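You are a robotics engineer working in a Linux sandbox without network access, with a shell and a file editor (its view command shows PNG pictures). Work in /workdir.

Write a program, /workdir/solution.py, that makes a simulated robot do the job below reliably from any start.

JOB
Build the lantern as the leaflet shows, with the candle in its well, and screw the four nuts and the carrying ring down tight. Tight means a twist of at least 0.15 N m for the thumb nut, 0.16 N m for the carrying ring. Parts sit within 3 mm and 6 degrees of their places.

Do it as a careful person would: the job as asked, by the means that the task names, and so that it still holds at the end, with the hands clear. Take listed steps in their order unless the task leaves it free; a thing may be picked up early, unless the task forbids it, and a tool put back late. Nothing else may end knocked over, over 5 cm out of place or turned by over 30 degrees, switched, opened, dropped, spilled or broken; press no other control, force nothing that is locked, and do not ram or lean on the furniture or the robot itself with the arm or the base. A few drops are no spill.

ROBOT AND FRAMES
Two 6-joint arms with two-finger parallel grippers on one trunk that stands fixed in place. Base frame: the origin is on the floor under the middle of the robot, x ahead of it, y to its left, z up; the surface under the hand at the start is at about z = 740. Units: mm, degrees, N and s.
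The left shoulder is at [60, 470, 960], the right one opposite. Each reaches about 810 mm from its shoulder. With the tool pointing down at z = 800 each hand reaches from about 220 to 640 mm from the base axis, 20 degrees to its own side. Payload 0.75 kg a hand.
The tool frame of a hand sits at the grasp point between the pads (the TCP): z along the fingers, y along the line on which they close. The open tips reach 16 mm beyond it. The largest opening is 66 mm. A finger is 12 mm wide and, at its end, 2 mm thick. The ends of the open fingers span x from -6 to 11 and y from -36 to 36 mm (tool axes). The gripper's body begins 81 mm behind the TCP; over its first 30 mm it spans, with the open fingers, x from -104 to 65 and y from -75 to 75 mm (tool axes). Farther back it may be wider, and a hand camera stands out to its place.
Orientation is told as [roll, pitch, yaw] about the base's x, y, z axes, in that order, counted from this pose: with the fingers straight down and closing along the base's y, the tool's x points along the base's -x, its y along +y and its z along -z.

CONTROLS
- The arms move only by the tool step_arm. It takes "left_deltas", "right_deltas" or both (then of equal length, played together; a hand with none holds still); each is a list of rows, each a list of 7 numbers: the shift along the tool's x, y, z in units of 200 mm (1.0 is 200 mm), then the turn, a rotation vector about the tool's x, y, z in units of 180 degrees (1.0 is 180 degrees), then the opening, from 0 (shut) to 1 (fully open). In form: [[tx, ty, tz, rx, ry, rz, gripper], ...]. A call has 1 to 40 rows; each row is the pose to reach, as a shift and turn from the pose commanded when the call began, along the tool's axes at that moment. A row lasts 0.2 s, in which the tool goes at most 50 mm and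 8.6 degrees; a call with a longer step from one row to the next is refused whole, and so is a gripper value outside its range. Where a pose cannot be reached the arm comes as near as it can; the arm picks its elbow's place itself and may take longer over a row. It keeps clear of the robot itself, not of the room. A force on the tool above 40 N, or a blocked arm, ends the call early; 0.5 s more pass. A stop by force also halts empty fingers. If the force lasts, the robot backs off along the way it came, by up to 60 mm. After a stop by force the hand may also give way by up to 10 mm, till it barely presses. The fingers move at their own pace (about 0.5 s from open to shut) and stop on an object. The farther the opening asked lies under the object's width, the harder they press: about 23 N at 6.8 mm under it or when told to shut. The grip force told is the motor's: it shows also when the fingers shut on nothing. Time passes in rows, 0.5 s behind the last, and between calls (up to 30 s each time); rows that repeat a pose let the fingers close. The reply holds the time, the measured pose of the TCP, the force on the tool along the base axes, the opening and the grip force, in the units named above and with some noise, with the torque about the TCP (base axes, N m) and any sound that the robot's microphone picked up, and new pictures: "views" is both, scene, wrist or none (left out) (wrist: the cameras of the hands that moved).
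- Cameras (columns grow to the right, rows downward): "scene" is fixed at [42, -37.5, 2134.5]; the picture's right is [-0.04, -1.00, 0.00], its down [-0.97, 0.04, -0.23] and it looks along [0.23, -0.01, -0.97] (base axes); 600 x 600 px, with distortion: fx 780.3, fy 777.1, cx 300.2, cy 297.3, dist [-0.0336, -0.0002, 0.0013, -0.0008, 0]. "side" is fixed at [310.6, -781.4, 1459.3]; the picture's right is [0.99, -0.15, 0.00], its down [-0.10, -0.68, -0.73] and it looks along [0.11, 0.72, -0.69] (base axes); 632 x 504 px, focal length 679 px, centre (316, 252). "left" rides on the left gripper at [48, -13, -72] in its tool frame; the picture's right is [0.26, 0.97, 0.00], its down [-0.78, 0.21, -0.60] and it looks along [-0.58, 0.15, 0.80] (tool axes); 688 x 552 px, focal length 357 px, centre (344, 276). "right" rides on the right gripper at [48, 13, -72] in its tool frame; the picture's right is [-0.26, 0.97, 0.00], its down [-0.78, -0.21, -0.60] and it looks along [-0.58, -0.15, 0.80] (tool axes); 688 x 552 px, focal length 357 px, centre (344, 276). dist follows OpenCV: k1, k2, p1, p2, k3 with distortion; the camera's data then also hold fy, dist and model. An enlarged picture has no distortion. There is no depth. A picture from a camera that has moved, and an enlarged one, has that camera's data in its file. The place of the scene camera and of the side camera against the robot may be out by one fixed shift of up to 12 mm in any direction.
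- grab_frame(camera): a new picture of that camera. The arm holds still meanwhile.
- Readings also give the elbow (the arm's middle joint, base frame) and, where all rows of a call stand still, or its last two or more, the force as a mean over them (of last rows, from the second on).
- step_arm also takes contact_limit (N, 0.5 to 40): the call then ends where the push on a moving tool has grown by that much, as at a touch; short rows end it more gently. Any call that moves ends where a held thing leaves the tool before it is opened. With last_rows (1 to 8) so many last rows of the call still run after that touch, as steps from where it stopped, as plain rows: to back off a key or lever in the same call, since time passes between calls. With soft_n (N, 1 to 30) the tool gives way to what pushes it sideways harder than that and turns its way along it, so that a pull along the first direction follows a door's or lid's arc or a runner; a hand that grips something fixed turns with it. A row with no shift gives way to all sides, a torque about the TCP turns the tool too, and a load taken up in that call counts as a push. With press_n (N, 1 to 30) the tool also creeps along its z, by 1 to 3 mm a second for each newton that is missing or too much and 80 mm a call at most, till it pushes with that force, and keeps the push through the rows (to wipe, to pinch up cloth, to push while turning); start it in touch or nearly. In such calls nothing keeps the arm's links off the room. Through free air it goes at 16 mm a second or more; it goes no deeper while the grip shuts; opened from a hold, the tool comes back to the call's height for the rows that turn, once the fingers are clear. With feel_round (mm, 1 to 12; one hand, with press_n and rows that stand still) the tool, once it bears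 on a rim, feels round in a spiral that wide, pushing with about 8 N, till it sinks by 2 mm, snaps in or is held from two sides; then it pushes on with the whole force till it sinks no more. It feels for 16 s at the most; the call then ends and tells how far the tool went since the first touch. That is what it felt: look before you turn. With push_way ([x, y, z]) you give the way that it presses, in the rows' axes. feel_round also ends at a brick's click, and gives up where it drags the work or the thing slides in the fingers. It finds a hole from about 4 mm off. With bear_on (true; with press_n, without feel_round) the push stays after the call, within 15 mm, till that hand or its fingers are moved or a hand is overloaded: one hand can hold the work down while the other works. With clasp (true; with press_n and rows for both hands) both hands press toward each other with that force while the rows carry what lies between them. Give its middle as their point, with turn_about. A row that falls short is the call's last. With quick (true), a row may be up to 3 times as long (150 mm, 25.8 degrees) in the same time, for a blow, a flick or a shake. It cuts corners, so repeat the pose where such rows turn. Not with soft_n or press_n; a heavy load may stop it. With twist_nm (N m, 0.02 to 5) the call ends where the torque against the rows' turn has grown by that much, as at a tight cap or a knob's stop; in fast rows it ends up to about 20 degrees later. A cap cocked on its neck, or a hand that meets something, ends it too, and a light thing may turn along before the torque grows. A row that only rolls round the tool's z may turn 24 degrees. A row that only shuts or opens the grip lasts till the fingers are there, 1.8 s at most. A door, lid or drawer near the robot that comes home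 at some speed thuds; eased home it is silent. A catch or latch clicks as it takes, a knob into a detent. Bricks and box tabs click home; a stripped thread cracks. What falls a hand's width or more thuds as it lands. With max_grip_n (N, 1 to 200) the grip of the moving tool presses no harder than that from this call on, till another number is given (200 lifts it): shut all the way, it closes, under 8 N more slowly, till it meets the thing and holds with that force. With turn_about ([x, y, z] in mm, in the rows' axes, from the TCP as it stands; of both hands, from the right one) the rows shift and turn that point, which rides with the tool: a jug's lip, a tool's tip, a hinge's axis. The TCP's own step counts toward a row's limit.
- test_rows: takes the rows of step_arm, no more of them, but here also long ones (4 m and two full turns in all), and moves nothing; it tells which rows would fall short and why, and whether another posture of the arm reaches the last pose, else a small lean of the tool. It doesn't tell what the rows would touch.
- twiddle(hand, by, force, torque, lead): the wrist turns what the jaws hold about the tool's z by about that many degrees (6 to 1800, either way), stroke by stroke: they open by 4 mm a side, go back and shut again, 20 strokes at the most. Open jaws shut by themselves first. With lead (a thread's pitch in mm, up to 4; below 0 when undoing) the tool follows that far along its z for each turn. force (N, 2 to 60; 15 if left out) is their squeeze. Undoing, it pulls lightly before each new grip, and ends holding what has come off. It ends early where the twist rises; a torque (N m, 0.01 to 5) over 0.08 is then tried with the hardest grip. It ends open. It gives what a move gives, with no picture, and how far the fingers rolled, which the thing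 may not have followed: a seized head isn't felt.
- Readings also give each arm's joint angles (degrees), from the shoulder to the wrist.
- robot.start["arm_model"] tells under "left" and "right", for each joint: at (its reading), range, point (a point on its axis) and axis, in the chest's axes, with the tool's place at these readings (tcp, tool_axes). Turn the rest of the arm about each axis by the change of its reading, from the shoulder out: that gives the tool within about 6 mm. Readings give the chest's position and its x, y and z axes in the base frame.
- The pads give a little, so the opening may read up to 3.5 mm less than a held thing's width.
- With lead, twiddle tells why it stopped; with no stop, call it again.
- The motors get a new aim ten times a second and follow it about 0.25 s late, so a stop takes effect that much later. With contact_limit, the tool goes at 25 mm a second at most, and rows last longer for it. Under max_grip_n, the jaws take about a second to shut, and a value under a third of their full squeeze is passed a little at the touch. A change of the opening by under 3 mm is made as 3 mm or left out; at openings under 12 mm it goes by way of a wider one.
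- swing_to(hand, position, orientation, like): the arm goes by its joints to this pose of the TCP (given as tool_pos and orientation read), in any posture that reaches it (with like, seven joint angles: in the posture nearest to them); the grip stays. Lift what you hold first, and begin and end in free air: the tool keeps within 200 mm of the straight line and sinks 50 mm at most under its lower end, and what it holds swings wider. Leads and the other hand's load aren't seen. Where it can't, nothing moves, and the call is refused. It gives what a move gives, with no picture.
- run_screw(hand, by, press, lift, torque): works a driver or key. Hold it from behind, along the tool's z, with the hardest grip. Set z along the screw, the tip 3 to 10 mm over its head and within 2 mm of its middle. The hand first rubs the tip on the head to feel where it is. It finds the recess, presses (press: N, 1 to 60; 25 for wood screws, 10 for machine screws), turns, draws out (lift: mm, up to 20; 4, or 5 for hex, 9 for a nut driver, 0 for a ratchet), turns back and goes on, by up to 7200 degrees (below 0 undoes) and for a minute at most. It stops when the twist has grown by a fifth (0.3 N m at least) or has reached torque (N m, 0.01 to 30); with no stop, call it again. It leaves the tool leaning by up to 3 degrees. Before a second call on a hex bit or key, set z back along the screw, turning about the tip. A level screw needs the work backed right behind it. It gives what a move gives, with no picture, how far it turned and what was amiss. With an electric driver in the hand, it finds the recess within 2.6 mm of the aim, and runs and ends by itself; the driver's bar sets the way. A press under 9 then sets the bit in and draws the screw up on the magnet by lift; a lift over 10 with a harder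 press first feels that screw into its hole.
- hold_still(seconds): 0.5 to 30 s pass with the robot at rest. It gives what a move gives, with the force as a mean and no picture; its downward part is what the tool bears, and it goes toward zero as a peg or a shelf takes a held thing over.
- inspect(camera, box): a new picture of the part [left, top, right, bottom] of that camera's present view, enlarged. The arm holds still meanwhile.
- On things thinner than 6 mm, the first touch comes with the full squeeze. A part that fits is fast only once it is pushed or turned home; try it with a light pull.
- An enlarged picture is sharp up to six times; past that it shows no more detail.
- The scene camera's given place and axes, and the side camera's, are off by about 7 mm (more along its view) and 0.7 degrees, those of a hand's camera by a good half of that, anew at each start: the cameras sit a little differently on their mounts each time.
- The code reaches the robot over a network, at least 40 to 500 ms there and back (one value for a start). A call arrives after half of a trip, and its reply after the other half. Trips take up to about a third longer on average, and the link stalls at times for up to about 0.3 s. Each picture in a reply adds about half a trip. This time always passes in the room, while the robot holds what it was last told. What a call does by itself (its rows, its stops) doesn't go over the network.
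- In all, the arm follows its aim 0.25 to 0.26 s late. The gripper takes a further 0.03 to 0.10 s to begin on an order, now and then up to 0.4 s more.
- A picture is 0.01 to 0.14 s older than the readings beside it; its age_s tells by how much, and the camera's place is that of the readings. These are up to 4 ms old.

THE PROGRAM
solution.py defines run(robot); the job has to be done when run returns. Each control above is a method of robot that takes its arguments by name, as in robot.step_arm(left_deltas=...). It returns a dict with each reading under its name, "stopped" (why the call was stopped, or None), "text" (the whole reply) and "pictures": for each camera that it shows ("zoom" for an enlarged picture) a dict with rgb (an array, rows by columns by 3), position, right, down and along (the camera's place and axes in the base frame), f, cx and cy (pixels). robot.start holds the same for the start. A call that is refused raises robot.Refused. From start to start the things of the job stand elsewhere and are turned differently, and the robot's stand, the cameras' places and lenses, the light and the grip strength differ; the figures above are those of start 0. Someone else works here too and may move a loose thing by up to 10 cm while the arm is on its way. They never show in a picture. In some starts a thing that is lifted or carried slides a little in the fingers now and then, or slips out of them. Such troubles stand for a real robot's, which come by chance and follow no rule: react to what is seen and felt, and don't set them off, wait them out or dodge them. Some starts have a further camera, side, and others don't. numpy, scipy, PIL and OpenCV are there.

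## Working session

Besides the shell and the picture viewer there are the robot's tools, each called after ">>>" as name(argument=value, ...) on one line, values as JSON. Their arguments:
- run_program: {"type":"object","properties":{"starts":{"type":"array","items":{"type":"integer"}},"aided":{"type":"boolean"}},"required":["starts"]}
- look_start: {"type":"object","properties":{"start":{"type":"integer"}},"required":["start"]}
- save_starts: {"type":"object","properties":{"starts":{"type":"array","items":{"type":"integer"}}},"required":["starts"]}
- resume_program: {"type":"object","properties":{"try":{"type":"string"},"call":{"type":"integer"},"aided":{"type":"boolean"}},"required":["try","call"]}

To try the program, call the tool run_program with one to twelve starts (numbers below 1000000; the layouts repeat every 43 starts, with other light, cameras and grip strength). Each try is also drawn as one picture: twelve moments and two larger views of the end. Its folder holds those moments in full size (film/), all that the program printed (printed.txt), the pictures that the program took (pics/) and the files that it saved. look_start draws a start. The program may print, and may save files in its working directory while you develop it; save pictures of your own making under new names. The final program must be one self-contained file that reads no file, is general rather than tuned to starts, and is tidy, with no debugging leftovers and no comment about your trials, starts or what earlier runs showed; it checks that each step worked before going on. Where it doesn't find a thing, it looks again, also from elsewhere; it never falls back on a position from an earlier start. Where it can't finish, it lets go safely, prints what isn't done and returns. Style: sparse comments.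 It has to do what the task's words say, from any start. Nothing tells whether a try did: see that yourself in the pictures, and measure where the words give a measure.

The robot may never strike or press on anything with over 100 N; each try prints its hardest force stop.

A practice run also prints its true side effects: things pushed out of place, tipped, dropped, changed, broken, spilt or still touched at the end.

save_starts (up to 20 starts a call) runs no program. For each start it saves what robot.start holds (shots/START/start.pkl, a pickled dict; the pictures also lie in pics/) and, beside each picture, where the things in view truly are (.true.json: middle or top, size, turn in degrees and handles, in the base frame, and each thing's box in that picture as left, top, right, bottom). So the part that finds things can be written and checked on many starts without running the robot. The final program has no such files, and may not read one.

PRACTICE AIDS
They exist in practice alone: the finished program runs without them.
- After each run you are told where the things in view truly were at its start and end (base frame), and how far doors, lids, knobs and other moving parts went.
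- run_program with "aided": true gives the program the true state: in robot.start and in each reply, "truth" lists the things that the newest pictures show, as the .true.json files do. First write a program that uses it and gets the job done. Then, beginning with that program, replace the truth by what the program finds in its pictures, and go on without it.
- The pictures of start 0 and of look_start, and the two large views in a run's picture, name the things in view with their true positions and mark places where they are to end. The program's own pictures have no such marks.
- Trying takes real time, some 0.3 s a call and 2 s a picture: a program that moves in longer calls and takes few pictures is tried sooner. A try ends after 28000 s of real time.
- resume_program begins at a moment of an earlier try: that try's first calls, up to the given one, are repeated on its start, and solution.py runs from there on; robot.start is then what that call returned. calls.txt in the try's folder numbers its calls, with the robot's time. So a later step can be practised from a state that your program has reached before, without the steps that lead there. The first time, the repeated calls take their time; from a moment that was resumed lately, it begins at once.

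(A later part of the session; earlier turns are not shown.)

```bash
cd /workdir; cat dev/hj.py; cat dev/h.py; cat dev/build.sh
```

```text
# dev harness for the Job: logging, overlays, checkpoints
from h import *
import functools,os,traceback,glob
class D: robot=None; job=None; fits=[]; truth=None; n0=0; save=True; depth=0; plans=False; left=99
def L(*a): D.robot.note('  '*D.depth+' '.join(str(x) for x in a))
_m=World.measure
def measure(s,view,camera,bodies,*a,**k):
    f=_m(s,view,camera,bodies,*a,**k); f.body=bodies[0]; f.n=len(bodies); D.fits.append(f); return f
World.measure=measure
def fs(f): return f"{f.body.kind}{'+' if f.n>1 else ''}:{f.share:.2f}/{f.count}{'' if f.good else '!'}{f'(s{f.surprise:.0f})' if f.surprise>14 else ''}"
def jpg(view,fits,name):
    overlay(view,fits,name+'.jpg')
def true_of(b):
    c=[t for k,T,t in true_poses(D.robot.truth or []) if k==b.kind]
    if not c: return ''
    t=min(c,key=lambda t:norm(np.array(t['centre'])-b.middle)); return f"true {t['centre']} z{t['foot_top_z'][0]} y{t['yaw']:.0f} t{t['tilt']}"
_look=Hands.look
def look_(s,arm,*w,**k):
    D.fits=[]; r=_look(s,arm,*w,**k); jpg(arm.view,D.fits,f'v{D.robot.n:04d}')
    o=f"LOOK {arm.hand[0]} v{D.robot.n} {' '.join(fs(f) for f in D.fits if (f.count>12 and not(f.good and f.body.kind in('rack','board'))) or f.body in w)}"
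    for b in w[-1:]:
        seats=[x for x in s.seats.get(b.kind,[]) if x.parent.found]
        x=min(seats,key=lambda x:norm(x.T[:2,3]-b.p[:2])) if seats else None
        o+=f" | miss {np.round(x.miss(b),1).tolist()}" if x and norm(x.T[:2,3]-b.p[:2])<25 else f" | at {np.round(b.middle,1).tolist()} y{yaw_of(b.T):.0f}"
        o+=' '+true_of(b)
    if len(w)>1 and w[0].kind=='base': o+=' B'+true_of(w[0])[5:].replace('z740.0 ','')
    L(o); return r
Hands.look=look_
_disc=Sight.discover
def disc(s,body,*a,**k):
    D.fits=[]; r=_disc(s,body,*a,**k); L('DISCOVER',body.kind,r,np.round(body.middle).tolist(),*map(fs,D.fits)); return r
Sight.discover=disc
def traced(cls,name):
    f=getattr(cls,name)
    @functools.wraps(f)
    def g(s,*a,**k):
        L('>',name,*[x if isinstance(x,str) else getattr(x,'kind',None) or getattr(x,'hand',None) or '' for x in a]); D.depth+=1
        try: return f(s,*a,**k)
        except Trouble as e:
            if not getattr(e,'told',0): e.told=1; L('TROUBLE',e); print(f'#{D.robot.n} t{D.robot.t:.0f} trouble in {name}: {e}'); D.left-=1
            if D.left<=0: raise KeyboardInterrupt
            raise
        finally: D.depth-=1
    setattr(cls,name,g)
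for n in 'survey calibrate install peek make_room make_way enter lower screw ferry stand_by move_base recover put_back set_down free_hands search'.split():
    for c in(Hands,Job):
        if n in c.__dict__: traced(c,n)
_pm=sol.plan_move
def pm(arms,body,T,*a,**k):
    t=time.time(); m=_pm(arms,body,T,*a,**k)
    if D.robot and m and D.plans: L(f'PLAN {body.kind} {m.arm.hand} cost {m.cost:.1f} tilt {180-lean_of(T@m.taken):.0f}/{180-lean_of(m.target@m.held):.0f} spot {np.round(apply(m.held,PAD)).tolist()} to {np.round(m.target[:3,3]).tolist()} {time.time()-t:.1f}s')
    return m
sol.plan_move=pm
_fetch=Hands.reach_for
def fetch_(s,m,body):
    L(f'PLAN {body.kind} {m.arm.hand} cost {m.cost:.1f} tilt {180-lean_of(body.T@m.taken):.0f}/{180-lean_of(m.target@m.held):.0f} camz {(m.target@m.held)[2,0]:.2f} w{m.width} spot {np.round(apply(m.held,PAD)).tolist()} to {np.round(m.target[:3,3]).tolist()}'); return _fetch(s,m,body)
Hands.reach_for=fetch_
_tg=Job.tighten
def tg(arm):
    r=_tg(arm); L(f'TIGHTEN {r:.3f}'); D.tq.append(round(float(r),2)); return r
Job.tighten=staticmethod(tg); D.tq=[]
_rg=Hands.read_grooves
def rg(s,*a):
    l=a[0].local; _rg(s,*a)
    if a[0].local is not l and s.surveyed: L('GROOVES changed')
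Hands.read_grooves=rg
_adv=Job.advance
def adv(s):
    tag=s.unfinished()[0].kind if s.home is not None else 'prep'; _adv(s); checkpoint(s,tag)
    if D.stop and D.stop(s): raise KeyboardInterrupt
Job.advance=adv; D.stop=None
class Rec(Logged):
    truth=None; t=0
    def __getattr__(s,name):
        f=Logged.__getattr__(s,name)
        def call(**k):
            r=f(**k); s.truth=r.get('truth',s.truth); s.t=r.get('time_s',s.t); return r
        return call
def bind(job,robot):
    job.robot=robot
    for a in job.arms: a.robot=robot
def checkpoint(job,tag):
    r=job.robot; bind(job,None); v=[a.view for a in job.arms]
    for a in job.arms: a.view=None
    pickle.dump(job,open(f'ck{r.n}.pkl','wb')); bind(job,r)
    for a,x in zip(job.arms,v): a.view=x
    L(f'CHECKPOINT {r.n} t{r.t} {tag}')
def upgrade(job):
    for k,g in job.world.parts.items():
        for b in g:
            b.shape=SHAPES[k]
            if not hasattr(b,'pinch'): b.pinch=None
            if not hasattr(b,'ferried'): b.ferried=0
    for d in(job.world.seats,job.world.slots):
        for g in d.values():
            for s in g: s.leeway=6.0 if s.kind=='pane' else 2.9
    if not hasattr(job,'home'): job.home=job.base.T if job.sited else None
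    if not hasattr(job,'area'): job.area=AREA
    return job
def begin(robot,ck=None):
    D.robot=robot=Rec(robot)
    if ck:
        job=pickle.load(open(f'/workdir/runs/{ck[0]}/ck{ck[1]}.pkl','rb')); bind(job,robot); robot.n=ck[1]
        upgrade(job)
    else: job=Job(robot)
    D.job=job; return job
def cal(job):
    for a in job.arms: L('CAL',a.hand,a.joints.offsets,'wrist',untwist(a.wrist.local),'cam',untwist(inv(a.mount)@a.camera.local))
def scene_overlay(job,name='scene.jpg',cam='scene'):
    s=job.sight(cam); im=s.view.rgb[...,::-1].copy()
    for b in job.world.bodies: draw(im,s.view,s.camera,b)
    cv2.imwrite(name,im)

def finish(job,stop=None):
    D.stop=stop
    import builtins; sol.print=lambda *a,**k:(None if getattr(a[0],'told',0) else builtins.print(*a))
    try: job.build(); print('DONE' if not job.unfinished() else 'NOT DONE '+job.unfinished()[0].kind,f't{D.robot.t:.0f}',D.tq)
    except KeyboardInterrupt: print('stopped')
    except Exception as e: L(traceback.format_exc()); print(repr(e))
    cal(job); L('CPU',time.process_time())
def resync(job,robot,n):
    job.robot.n=n
    for a in job.arms: a.read(robot.start); a.aim=a.q.copy(); a.opening=min(a.gap,66)
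# dev harness
import os
for k in('OMP_NUM_THREADS','OPENBLAS_NUM_THREADS','MKL_NUM_THREADS'): os.environ[k]='1'
import sys,pickle,json,time; sys.path.insert(0,'/workdir/dev')
from sol import *
import sol
cv2.setNumThreads(1)
np.set_printoptions(precision=2,suppress=True,linewidth=170)
KIND={'lantern base':'base','grooved corner post':'post','lantern pane':'pane','flameless pillar candle':'candle','lantern roof':'roof','copper cowl':'cowl','thumb nut':'nut'}
def true_poses(truth):
    out=[]
    for t in truth:
        k=KIND.get(t['name'])
        if k: out.append((k,flat(*t['centre'][:2],t['foot_top_z'][0],t['yaw']),t))
    return out
def saved(s):
    st=pickle.load(open(f'/workdir/shots/{s}/start.pkl','rb')); truth={}
    for c in st['pictures']:
        for t in json.load(open(f'/workdir/shots/{s}/pics/000_{c}.true.json'))['things']: truth[t['name'],tuple(t['centre'])]=t
    tp=true_poses(truth.values()); c=np.mean([T[:3,3] for k,T,_ in tp if k=='pane'],0)
    return st,tp+[('rack',flat(c[0],c[1],740),0),('board',flat(c[0]+40,c[1]-365,740),0)]
def draw(im,view,cam,b,col=(0,255,0)):
    P=b.shape.outline(apply(inv(b.T),cam.p))[0]; P=apply(inv(cam.T)@b.T,P)
    for u in view.pixels(P[P[:,2]>10]):
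        if abs(u).max()<3000: cv2.circle(im,(int(u[0]*8),int(u[1]*8)),5,col,-1,cv2.LINE_AA,3)
def down(p,yaw=0,tilt=0,toward=0):
    return pose(p,rot(tilt*np.cross(-Z,heading(toward)))@rot((0,0,yaw))@TOOL_DOWN)
def aim_camera(arm,target,dist,toward,slope,v=-0.35):
    """tool pose whose camera sees target at picture height v, from the given direction"""
    ray=heading(toward)*np.cos(np.radians(slope))-Z*np.sin(np.radians(slope))
    best=None
    for roll in range(0,360,15):
        a=arm.camera.local[:3,:3]@unit([0,v,1]); k=np.cross(a,ray); R=rot(ray*roll)@rot(unit(k)*np.degrees(np.arccos(a@ray)))
        T=pose(target-ray*dist-R@arm.camera.local[:3,3],R); q=arm.solve(T)
        if (q<LOWEST).any() or (q>HIGHEST).any(): continue
        c=T[2,2]*100+abs(q[5])*.1
        if best is None or c<best[0]: best=c,T
N=[0]
def overlay(view,fits,name=None,scale=1):
    im=view.rgb[...,::-1].copy(); im=(255*(im/255.)**.75).astype(np.uint8)
    if scale!=1: im=cv2.resize(im,None,fx=scale,fy=scale,interpolation=cv2.INTER_CUBIC)
    for f in fits:
        for (u,v),h in zip(f.uv,f.hit): cv2.circle(im,(int(((u+.5)*scale-.5)*8),int(((v+.5)*scale-.5)*8)),6,((0,255,0) if f.good else (255,200,0)) if h else (0,0,255),-1,cv2.LINE_AA,3)
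    cv2.imwrite(name or f'o{N[0]:03d}.png',im); N[0]+=1
def keep(world,arm,v,tag):
    pickle.dump(dict(rgb=v.rgb,f=v.f,c=v.c,cam=arm.camera.T,tool=arm.T,gap=arm.gap,hand=arm.hand,tag=tag,bodies=[(b.kind,b.T) for b in world.bodies]),open(f'k{N[0]:03d}.pkl','wb')); cv2.imwrite(f'k{N[0]:03d}.png',v.rgb[...,::-1]); N[0]+=1
USUAL=('time_s','left_','right_','chest','left joints','right joints')
class Logged:
    h='right'
    def __init__(s,robot):
        s.r=robot; s.start=robot.start; s.Refused=robot.Refused; s.f=open('log.txt','w'); s.n=0; s.t0=time.time()
    def note(s,*a): print(*a,file=s.f,flush=True)
    def __getattr__(s,name):
        def call(**k):
            s.n+=1
            h=s.h='left' if 'left_deltas' in k or k.get('hand')=='left' else 'right' if 'right_deltas' in k else s.h
            rows=k.get(h+'_deltas'); o={a:b for a,b in k.items() if 'deltas' not in a}
            head=f"#{s.n} [{time.time()-s.t0:.0f}] {name.replace('step_arm',h[0].upper())} {o or ''}"
            if rows: head+=f" {len(rows)}r {np.round(np.array(rows[-1])*[200,200,200,180,180,180,66],1).tolist()}"
            try: r=getattr(s.r,name)(**k)
            except Exception as e: s.note(head,'REFUSED',e); raise
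            if h+'_tool_pos' in r:
                head+=f" -> t{r['time_s']} {r[h+'_tool_pos']} {r[h+'_orientation']} F{r.get(h+'_mean force',r[h+'_contact_force'])} M{r[h+'_moment']} gap {r[h+'_finger_gap']} g{r[h+'_grip_force']}"
                ex=[l for l in r['text'].split('\n') if not l.startswith(USUAL)]
                if ex: head+='\n      ! '+' | '.join(ex)
            if name not in('grab_frame','inspect'): s.note(head)
            return r
        return call
def spy(robot,p,w=40,cam='side',name=None):
    c=robot.start['pictures'][cam]; v=View(c); u=v.pixels(apply(inv(v.told),p)); u=np.clip(u,w+1,(v.w-w-1,v.h-w-1))
    r=robot.inspect(camera=cam,box=[int(u[0]-w),int(u[1]-w),int(u[0]+w),int(u[1]+w)])
    cv2.imwrite(name or f'o{N[0]:03d}.png',(255*(r['pictures']['zoom']['rgb'][...,::-1]/255.)**.75).astype(np.uint8)); N[0]+=1
    return r
def go(a,T,z=1030):
    up=lambda T:a.solve(pose([*T[:2,3],max(T[2,3],z)],T[:3,:3]))
    path=a.curve([up(a.T),up(T),a.solve(T)]); return a.play(path+path[-1:])
def err(a,b,target): return untwist(inv(target)@b.T)
def rows(l,g): return [[*map(float,np.array(x,float)/(200,200,200,180,180,180)),g/66] for x in l]
def spy0(robot,p,w=40,cam='side',st=0):
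    c=pickle.load(open(f'/workdir/shots/{st}/start.pkl','rb'))['pictures'][cam]; v=View(c); u=v.pixels(apply(inv(v.told),p)); u=np.clip(u,w+1,(v.w-w-1,v.h-w-1))
    r=robot.inspect(camera=cam,box=[int(u[0]-w),int(u[1]-w),int(u[0]+w),int(u[1]+w)])
    cv2.imwrite(f'o{N[0]:03d}.png',(255*(r['pictures']['zoom']['rgb'][...,::-1]/255.)**.75).astype(np.uint8)); N[0]+=1
    return r
#!/bin/bash
cat /workdir/dev/src/*.py > /workdir/dev/sol.py
```

```bash
cd /workdir/dev/src; cat 80_job.py
```

```text
# ---------------------------------------------------------------- the lantern

# A twist (N m) as high as the second shows at once that a screw is tight; a lower one has to be met several times.
TIGHT = (0.165, 0.24)


def centred(body, rest):
    return shifted(rest, -apply(rest, body.shape.middle) * (1, 1, 0))


class Job(Hands):
    def __init__(self, robot):
        super().__init__(robot)
        self.seats = self.world.seats
        self.surveyed, self.site, self.home = False, None, None

    def survey(self):
        parts = [body for kind in BIG + SMALL for body in self.world.parts[kind]]
        self.park(*self.arms)
        sights = [self.sight(name) for name in self.cameras]
        for sight in sights:
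            self.discover(sight, parts[:4])
        self.search(parts[:4])
        any(sight.find_leaflet() for sight in sights)
        for sight in sights[1:]:
            for body in parts[:4]:
                sight.confirms(body, near=(12, 3))
        for sight in sights:
            self.discover(sight, parts)
        self.front = sights[0].table_front()
        for post in self.world.parts["post"]:
            self.read_grooves(post, sights[0].close_up([post]), sights[0].camera, 1.5, ROUGH_NOISE)
        for arm in self.arms:
            self.calibrate(arm)
        self.search(parts)
        self.map_table()
        self.surveyed = True

    def site_costs(self, sites):
        """How awkward it is to screw at each of these poses of the base, and how near other things are."""
        world = self.world
        small = [body for kind in SMALL for body in world.parts[kind]]
        relief = Relief(world, [self.base] + small)
        foot = Solid(box((-72, -72, 0), (72, 72, 1))).skin(24) @ sites[:, :3, :3].transpose(0, 2, 1) + sites[:, None, :3, 3]
        costs = sum(weight * (relief.height(foot, margin).max(1) > TABLE + 1)
                    for margin, weight in ((10, 1000), (26, 3), (44, 1)))
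        spare = foot[..., 0].min(1) - self.front
        costs = costs + np.maximum(20 - spare, 0) / 10 + 1000 * (spare < 0) * (norm(sites[:, :3, 3] - self.base.p) > 1)
        for body in small:
            inside = abs(np.einsum("nji,nj->ni", sites[:, :3, :3], body.middle - sites[:, :3, 3])[:, :2]).max(1)
            costs = costs + 1.5 * (inside < 100 + body.shape.solids[0].radius)
        for point in [(50 * a, 50 * b, 185) for a, b in CORNERS] + [(0, 0, 255)]:
            at = sites[:, :3, :3] @ point + sites[:, :3, 3]
            costs = costs + np.min([arm.strain(upright(arm, at)) for arm in self.arms], 0)
        return costs

    def choose_site(self):
        """Where the lantern is best built."""
        here = self.base.T
        places = grid((240, here[1, 3] - 140), (480, here[1, 3] + 140), 10).reshape(-1, 3)
        sites = np.array([here] + [flat(*p, yaw) for p in places for yaw in range(0, 90, 15)])
        costs = self.site_costs(sites) + norm(sites[:, :3, 3] - here[:3, 3]) / 120 - 5 * (np.arange(len(sites)) == 0)
        picked = [k for k in np.argsort(costs)[:600:4] if costs[k] < 500]
        sites, costs = sites[picked], costs[picked]
        for kind in ("post", "pane", "roof"):
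            targets = [T for site in sites for T in self.seat_targets(kind, site)]
            bodies = self.world.parts[kind]
            table = np.array([least_costs(self.arms, body, targets, self.seats[kind][0].entry + 12) for body in bodies])
            table = table.reshape(len(bodies), len(sites), len(bodies), -1).min(3).transpose(1, 0, 2)
            costs = costs + [0.7 * t[linear_sum_assignment(t)].sum() for t in table]
        best, least = here, np.inf
        for k in np.argsort(costs)[:15]:
            if costs[k] < least:
                carry = plan_carry(self.arms, self.base, sites[k], self.cleared(sites[k]))[0] if picked[k] else 5
                if costs[k] + 0.3 * (carry - 5) < least:
                    best, least = sites[k], costs[k] + 0.3 * (carry - 5)
        return best

    def in_the_way(self, site):
        """The small parts that lie on the site, or too near it to be taken later."""
        found = []
        for body in (b for kind in SMALL for b in self.world.parts[kind]):
            gap = abs(apply(inv(site) @ body.T, body.shape.points)[:, :2]).max(1).min() - 72
            if gap < 25 or (gap < 90 and not self.can_take(body, body.T, site)):
                found.append(body)
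        return found

    def cleared(self, site):
        small = [b for kind in SMALL for b in self.world.parts[kind]]
        return Relief(self.world, [self.base] + [b for b in small if abs(apply(inv(site), b.middle)[:2]).max() < 100])

    def seat_targets(self, kind, site=None, only=None):
        """The poses that a part of this kind may be brought to, with the lantern at site."""
        found = []
        for seat in [only] if only else self.seats[kind]:
            local = seat.local if seat.parent is self.base else self.seats["roof"][0].local @ seat.local
            if seat.body is None:
                found += seat.targets(seat.T if site is None else site @ local)
        return found

    def can_take(self, body, T, site=None, seat=None):
        """The best move of a body from T to its seat: now, or once the lantern stands at site."""
        targets, rise = self.seat_targets(body.kind, site, seat), self.seats[body.kind][0].entry + 12
        before = Relief(self.world, [body] + [self.base] * (site is not None), site)
        after = before if site is None else Relief(self.world, self.world.bodies)
        return plan_move(self.arms, body, T, targets[::1 + len(targets) // 30], rise, before, after, True)

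    def make_room(self):
        self.search([body for kind in BIG + SMALL for body in self.world.parts[kind]])
        self.site = self.choose_site()
        for body in self.in_the_way(self.site):
            self.ferry(body)
        if norm(self.site[:3, 3] - self.base.p) > 3:
            self.move_base()
        self.site, self.home = None, self.base.T

    def free_places(self, body, rest, relief):
        """Where on the table there is room for a body in the pose rest, the handiest places first."""
        size = int(norm(apply(rest, body.shape.points)[:, :2]).max())
        places = self.places[relief.height(self.places, size + 18) < TABLE + 1]
        strain = np.min([arm.strain(upright(arm, places + 20 * Z)) for arm in self.arms], 0).clip(0, 9)
        hemmed = sum(relief.height(places, size + margin) > TABLE + 30 for margin in (36, 60, 90))
        picked = []
        for place in places[np.argsort(norm(places - body.p) / 150 + strain + hemmed)]:
            if len(picked) < 30 and all(norm(place - other) > 40 for other in picked):
                picked.append(place)
        return picked

    def stopovers(self, body):
        """Free slots, and then free places on the table: for each, the poses that the body may take there."""
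        for slot in self.world.slots.get(body.kind, []):
            if slot.empty:
                yield slot, slot.targets()
        if body.kind != "pane":
            rests = [rest for rest, _ in ways_to_rest(body.kind)]
            if body.kind == "nut" and lean_of(body.T) > 150:
                rests = [rests[2] @ flat(0, 0, 0, roll) for roll in range(0, 360, 60)]
            elif body.kind == "ring":
                rests = [rest for rest in rests if rest[2, :3] @ body.T[2, :3] > 0.5] or rests
            else:
                rests = rests[:1]
            rests = [centred(body, rest) for rest in rests]
            for place in self.free_places(body, rests[0], Relief(self.world, [body], self.site)):
                yield None, [flat(*place, yaw) @ rest for rest in rests for yaw in range(0, 360, 30)]

    def ferries(self, body, seat, margin):
        """Moves to stopovers, each with its slot and the cost of going on from there to the seat."""
        before, after, options = Relief(self.world, [body]), Relief(self.world, [body], self.site), []
        for slot, targets in self.stopovers(body):
            if lean_of(targets[0]) > 30:
                onward = [self.can_take(body, T, self.site, seat) for T in targets[:12]]
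                targets = [T for k, T in enumerate(targets) if onward[k % 12]] or targets * (margin == 0)
            move = targets and plan_move(self.arms, body, body.T, targets, 30, before, after, margin=margin)
            onward = move and self.can_take(body, move.target, self.site, seat)
            if onward or (move and margin == 0):
                options.append((move, slot, onward.cost if onward else 60))
            if len(options) >= 4:
                break
        return options

    def ferry(self, body, seat=None, limit=np.inf):
        """Sets a part down where it is easier than limit to bring it to its seat. Tells whether it did."""
        options = [option for option in self.ferries(body, seat, 4) if option[2] < limit]
        if limit < np.inf and (not options or body.ferried > 1):
            return False
        options = options or self.ferries(body, seat, 0)
        if not options:
            body.forget()
            raise Trouble(f"the {body.kind} cannot be brought to its place")
        move, slot, _ = min(options, key=lambda option: 0.5 * option[0].cost + option[2])
        self.reach_for(move, body)
        self.close_on(move, body)
        self.stow(move.arm, body, slot, move.target)
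        body.ferried += 1
        return True

    def stow(self, arm, body, slot, target):
        if slot:
            self.insert(arm, body, slot, target)
        else:
            self.lift(arm, body)
            self.set_down(arm, body, target)

    def move_base(self):
        """Carries the base to the site with both hands."""
        base, grasps = self.base, GRASPS["base"]
        _, way, holds = plan_carry(self.arms, base, self.site, Relief(self.world, [base]))
        if way is None:
            raise Trouble("the base cannot be carried")
        for arm, G in zip(self.arms, holds):
            arm.opening = grasps.opening
            self.approach(arm, base, shifted(base.T @ G, 45 * Z), alone=arm is self.arms[0])
        way[0], way[1] = base.T, shifted(base.T, (way[1][2, 3] - TABLE) * Z)
        goals = [base.T @ G for G in holds]
        play({arm: arm.line(T, 12) for arm, T in zip(self.arms, goals)})
        for arm, T in zip(self.arms, goals):
            arm.settle(T, PAD, 1.2, 3)
        for arm in self.arms:
            arm.shut(grasps.width)
            self.check_hold(arm, base)
        way = [between(A, B, t) for A, B in zip(way, way[1:]) for t in np.linspace(0, 1, 2 + int(norm(B[:3, 3] - A[:3, 3]) / 8))[1:]]
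        stopped = play({arm: [arm.solve(T @ G) for T in way + way[-1:]] for arm, G in zip(self.arms, holds)}, free=False)
        base.rest(level(between(*(arm.T @ inv(G) for arm, G in zip(self.arms, holds)), 0.5), ways_to_rest("base")), 4, 2)
        for arm in self.arms:
            arm.play([arm.q], free=False)
            arm.grip(grasps.opening)
        play({arm: arm.line(shifted(arm.T, 45 * Z), 12) for arm in self.arms})
        if not self.sees(self.arms[0], base) or stopped:
            raise Trouble("the base did not arrive")

    def choose(self, kind):
        """The next part of a kind, its seat and the way there, if there is one."""
        loose = [b for b in self.world.parts[kind] if b.seat is None]
        self.search(loose)
        loose.sort(key=lambda b: norm(b.p - shoulder(self.nearest_arm(b.p).hand)))
        seats = [seat for seat in self.seats[kind] if seat.body is None]
        rise = seats[0].entry + 12
        table = np.array([[least_costs(self.arms, body, seat.targets(), rise).min() for seat in seats] for body in loose])
        pairs = [(body, seat) for body in loose for seat in seats if norm((body.p - seat.T[:3, 3])[:2]) < 15]
        pairs += [(body, seats[k]) for body, k in zip(loose, linear_sum_assignment(table)[1])]
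        for body, seat in pairs + [(body, seat) for body in loose for seat in seats]:
            relief = Relief(self.world, [body])
            move = plan_move(self.arms, body, body.T, seat.targets(), rise, relief, relief, True)
            if move:
                return body, seat, move
            if kind == "post" and seat.guides(body) and abs(seat.miss(body)[2]) < 8:
                return body, seat, None
        return loose[0], None, None

    def install(self, kind):
        body, seat, move = self.choose(kind)
        if seat is None:
            return self.ferry(body)
        if move is None:
            arm, at = self.best_arm(body.p + 120 * Z), body.p + 170 * Z
            self.approach(arm, body, upright(arm, at))
            if not seat.takes(body):
                return self.make_way(body)
        elif move.cost > 13 and not seat.guides(body) and self.ferry(body, seat, move.cost - 5):
            return
        else:
            self.reach_for(move, body)
            if not seat.takes(body):
                self.close_on(move, body)
                self.insert(move.arm, body, seat, move.target)
        body.attach(seat.parent)
        self.world.assume(body, seat.nearest(body), (0.5, 0.5, 20 if seat.thread else 0.05, 0.2, 0.2, 2))
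        body.seat = seat
        if kind == "pane":
            self.review_posts(self.eyes(move.arm, body)[0], body)

    def review_posts(self, arm, pane):
        """Notes the posts beside a pane that the hand's last picture shows lifted onto the rims of their sockets."""
        for seat in self.seats["post"]:
            post = seat.body
            beside = post and norm(post.p - pane.p) < 60
            if beside and self.world.prefer(arm.view, arm.camera, post, [shifted(seat.local, 5 * Z)], 5):
                post.seat = None
                post.loosen((0.5, 0.5, 3, 0.5, 0.5, 5))

    def make_way(self, post):
        """Takes out one of the panes that hem a post in."""
        panes = [pane for pane in self.world.parts["pane"] if pane.seat and norm(pane.p - post.p) < 60]
        if not panes:
            raise Trouble("the post cannot be grasped")
        panes[-1].seat = None
        self.ferry(panes[-1])

    def insert(self, arm, body, seat, target):
        """Brings a held body into a seat or slot, lets go and checks that it stays."""
        guided = seat.guides(body)
        if not guided:
            self.lift(arm, body)
            self.travel(arm, shifted(target, (seat.T[2, 3] + seat.entry + 12 - target[2, 3]) * Z) @ inv(body.local))
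            self.check_hold(arm, body)
        if body.kind in ("pane", "ring"):
            self.stand_by(arm, apply(seat.T, (seat.entry + 10) * Z), seat.T[:3, 1] if body.kind == "pane" else None)
        if not self.watch(arm, body, seat, 2) and not guided:
            self.peek(arm, body, seat)
        if not guided:
            self.check_room(arm, body, seat)
            self.enter(arm, body, seat)
        if not seat.thread:
            self.lower(arm, body, seat, release(Relief(self.world), body, self.over(body, seat, 0), not guided)[1])
        self.let_go(arm, body, arm.width + 10)
        body.attach(seat.parent)
        if not seat.thread:
            body.local = shifted(body.local, -seat.miss(body)[2] * Z)
        body.loosen((0.7, 0.7, 1.5, 0.7, 0.7, 1))
        seat.holder.nudge(1, 0.7)
        self.confirm(arm, body)
        if not seat.takes(body):
            raise Trouble(f"the {body.kind} does not sit in its place")

    def watch(self, arm, body, seat, slack=1):
        """Measures a held body against what it goes into. Tells whether that showed."""
        self.check_hold(arm, body)
        seat.holder.nudge(1.0, 0.7)
        body.slacken(slack)
        first, *others = self.eyes(arm, body)
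        seen = self.look(first, seat.parent, body)
        if body not in seen:
            raise Trouble(f"the {body.kind} was not seen in the hand")
        seen += [b for eye in others for b in self.look(eye, seat.parent, body, wary=False)]
        return seat.holder in seen or seat.parent in seen

    def check_room(self, arm, body, seat):
        """A body that has slipped in the fingers may leave the hand no way to bring it home."""
        T = self.over(body, seat, seat.entry * seat.thread)
        slipped = norm(untwist(body.local @ body.pinch)) > 8
        if slipped and (Relief(self.world).room(apply(T, hand_points(arm.gap)), 0) < -4 or np.isinf(arm.strain(T))):
            raise Trouble(f"the {body.kind} has slipped in the fingers")

    def peek(self, arm, body, seat):
        """Steps back to see past a held body."""
        here, holder = arm.T, seat.holder
        back = -unit(arm.camera.T[:3, 2] * (1, 1, 0))
        for far in (90, 150):
            self.travel(arm, arm.pose_at(raised(arm, shifted(here, far * back), here[2, 3] + 5)))
            holder.nudge(far / 30, far / 50)
            if holder in self.look(arm):
                return self.travel(arm, self.over(body, seat, seat.entry + 12))
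        raise Trouble(f"the {holder.kind} was not seen")

    @staticmethod
    def over(body, seat, height):
        """The tool's pose with the held body so high above its seat."""
        return shifted(seat.nearest(body), height * Z) @ inv(body.local)

    def enter(self, arm, body, seat):
        """Sways a held body on the rod, grooves or well until it sinks in."""
        twist_by, ease = 2.0 * (body.kind in ("pane", "roof")), 0
        for attempt in range(14):
            foot = body.local[:3, 3]
            arm.settle(self.over(body, seat, seat.entry + 5), foot, 1.3, 3)
            T = self.over(body, seat, seat.entry + ease)
            arm.sway(T, foot, (0.5, 3.5), (2, min(5 + attempt, 9)), (0, twist_by), lead_in=arm.line(T, 2))
            ease += np.clip((arm.force[2] - 4.5) / 3, -1, 1.5)
            for _ in range(3):
                bearing = arm.force[2] > 4.5
                self.watch(arm, body, seat)
                if seat.guides(body) and seat.sunk(body) > seat.bite:
                    return
                if bearing or seat.sunk(body) > seat.bite:
                    break
                T = self.over(body, seat, seat.entry - seat.sunk(body) - 2)
                arm.sway(T, foot, (1, 3), (1.5, 3), (0, twist_by / 2), 6, arm.line(T, 2))
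            for _ in range(3):
                if seat.miss(body)[2] < seat.entry + 7:
                    arm.move(shifted(arm.T, (seat.entry + 14 - seat.miss(body)[2]) * Z), step=6)
            body.square(arm.tool)
            self.watch(arm, body, seat)
        raise Trouble(f"the {body.kind} did not go in")

    def lower(self, arm, body, seat, short):
        """Slides a held body down its guide and works it home, or to so many mm short of that."""
        for attempt in range(14 if body.kind == "post" else 7):
            height, middle = seat.miss(body)[2] - short, apply(body.local, body.shape.middle)
            T = self.over(body, seat, max(height - 3, 0) if body.kind == "post" else short)
            if height > 16:
                arm.move(self.over(body, seat, short + 8), step=12, free=False, contact_limit=14)
            elif body.kind != "post" or height < 3.3:
                arm.sway(self.over(body, seat, short), middle, (1, 3), (0, 1.5), rows=4, lead_in=arm.line(T, 3))
            elif attempt % 2 or attempt == 0:
                arm.sway(self.over(body, seat, 5), middle, (0, 2.5), (1, 3), (2.5, 1), 18, arm.line(T, 3))
            else:
                arm.grip(arm.width + 4)
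                arm.sway(arm.T, middle, (0, 0), (5, 5))
                arm.move(T)
                arm.grip(0)
                body.loosen((0.5, 0.5, 3, 1, 1, 1))
            self.watch(arm, body, seat)
            if seat.miss(body)[2] < 1.5 + 1.2 * short:
                return
            if norm(seat.miss(body)[:2]) > 8:
                break
        raise Trouble(f"the {body.kind} did not go home")

    @staticmethod
    def stroke_start(arm, seat, height=0.0, ahead=1.0):
        """The tool's pose with the wrist wound back over a nut or the ring, whose axis lies ahead of the tool's."""
        body, way = seat.body, SIDE[arm.hand]
        at = apply(seat.T, (0, 0, max(seat.miss(body)[2], 0) + height + (4.5 if body.kind == "ring" else 6.5)))
        q = arm.solve(upright(arm, at) @ arm.wrist.local @ arm.tool.local)
        q[5] = -158 * way
        if body.kind == "ring":
            askew = wrap(yaw_of(arm.pose_at(q) @ pose(R=TOOL_DOWN)) - yaw_of(body.T) - 68, 180) + 68
            q[5] += way * np.clip(askew, 0, 136)
        return arm.pose_at(q) @ pose(-ahead * X)

    def screw(self, seat):
        """Turns a nut or the ring down stroke by stroke, and then tightens it slowly."""
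        body, ring = seat.body, seat.kind == "ring"
        arm = self.best_arm(body.p + 20 * Z)
        width, opening, span, clear, hop = (24, 50, 180, 55, 4) if ring else (20.5, 31, 316, 26, 14)
        arm.opening, snug, firm = opening, False, 0.0
        self.approach(arm, body, self.stroke_start(arm, seat, clear))
        arm.move(self.stroke_start(arm, seat, hop), step=12)
        for stroke in range(26):
            arm.settle(self.stroke_start(arm, seat, hop), PAD, 3, 2)
            arm.settle(self.stroke_start(arm, seat, ahead=3 if snug else 1), PAD, 1.2, 4)
            arm.shut(width)
            self.check_hold(arm, body)
            start, twisted = arm.q[5], 0.0
            if snug:
                # pressing keeps the lantern from spinning under the ring, but costs the pads some of their hold
                arm.bear(-8 * ring * Z)
                twisted = self.tighten(arm)
                snug = twisted > 0.1
            else:
                # the strokes walk the lantern about, so they lean toward its site
                astray = (apply(self.home @ inv(self.base.T), body.p) - body.p) * (stroke > 0)
                arm.bear(unit(astray) * min(norm(astray) / 3, 3) - 5 * Z)
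                snug = bool(arm.roll(span, 12, twist_nm=0.15))
            firm += np.interp(twisted, TIGHT, (0, 1))
            rolled = abs(arm.q[5] - start)
            by = rolled / 3 if twisted > 0.1 else rolled
            body.local = body.local @ flat(0, 0, -by / 360, -by)
            body.loosen((0.2, 0.2, 0.5, 0.3, 0.3, 4 + 6 * snug))
            arm.bear(0 * Z)
            arm.grip(opening)
            arm.move(shifted(arm.T, hop * Z), step=7)
            if firm < 1:
                arm.roll(-rolled, 23.5)
            self.base.nudge(1.5, 1 + 3 * snug)
            if body not in self.look(arm, self.base, body):
                self.world.rewind(arm.view, arm.camera, body)
                self.confirm(arm, body)
            if firm >= 1:
                seat.tight = seat.holds(body)
                break
        arm.rise(clear + 20)
        if not seat.tight:
            raise Trouble(f"the {body.kind} did not come tight")

    @staticmethod
    def tighten(arm):
        """Turns on in small steps until the twist is ample or the pads slip. Returns the most twist held."""
        most = 0.0
        for _ in range(20):
            arm.roll(3, 1.5)
            if arm.torque > 0.16:
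                most = max(most, arm.twist_felt())
            if most > TIGHT[1] or not arm.gripping:
                break
        return most

    def put_back(self, arm, body):
        """Sets a held body down wherever that is easiest."""
        relief = Relief(self.world)
        options = [(slot, T) for slot, targets in self.stopovers(body) for T in targets]
        tools = np.array([T for _, T in options]).reshape(-1, 4, 4) @ inv(body.local)
        costs = arm.strain(tools) + arm.strain(shifted(tools, 40 * Z)) + norm(tools[:, :3, 3] - arm.tool.p) / 200
        for k in np.argsort(costs)[:np.isfinite(costs).sum()]:
            if np.isfinite(relief.crowding(tools[k], arm.width + 14)):
                return self.stow(arm, body, *options[k])
        raise Trouble(f"there is no place to set the {body.kind} down")

    def free_hands(self):
        """Leaves a held part on its guide or at a free place, and raises the hands."""
        for arm in self.arms:
            body = arm.held
            seats = self.seats[body.kind] + self.world.slots.get(body.kind, []) if body else []
            seat = next((seat for seat in seats if seat.guides(body)), None)
            if body and not arm.gripping:
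                body.forget()
            elif seat:
                self.let_go(arm, body, arm.width + 10)
                body.attach(seat.parent)
                body.loosen((1, 1, 8, 2, 2, 2))
                self.confirm(arm, body)
            elif body:
                self.put_back(arm, body)
            if arm.opening == 0:
                arm.play([arm.q], free=False)
                arm.grip(min(arm.gap + 12, MAX_GAP))
                arm.rise(50)

    def recover(self):
        self.free_hands()
        self.park(*self.arms)
        if self.base.found:
            self.base.nudge(3, 2)
            sight = self.sight("scene")
            if not sight.confirms(self.base, 0.5):
                sight.track(self.base)

    def unfinished(self):
        return [seat for seats in self.seats.values() for seat in seats if not seat.done]

    def advance(self):
        kind = self.unfinished()[0].kind
        started = [seat for seat in self.unfinished() if seat.body is not None]
        if not self.surveyed:
            self.survey()
        elif self.home is None:
            self.make_room()
        elif started:
            self.screw(started[0])
        else:
            self.install(kind)

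    def build(self):
        step, setbacks = self.advance, 0
        for _ in range(100):
            if setbacks > 15 or not self.unfinished():
                break
            try:
                step()
                step = self.advance
            except (Trouble, self.robot.Refused) as trouble:
                print(trouble)
                setbacks += 1
                step = self.advance if isinstance(trouble, Moved) else self.recover
        self.withdraw()

    def withdraw(self):
        for _ in range(3):
            try:
                self.free_hands()
                self.park(*self.arms)
                break
            except (Trouble, self.robot.Refused) as trouble:
                print(trouble)
        left = [f"a {seat.kind} is not {'tight' if seat.body else 'in its place'}" for seat in self.unfinished()]
        print("Not done: " + "; ".join(left) if left else "The lantern is built.")


def run(robot):
    Job(robot).build()
```

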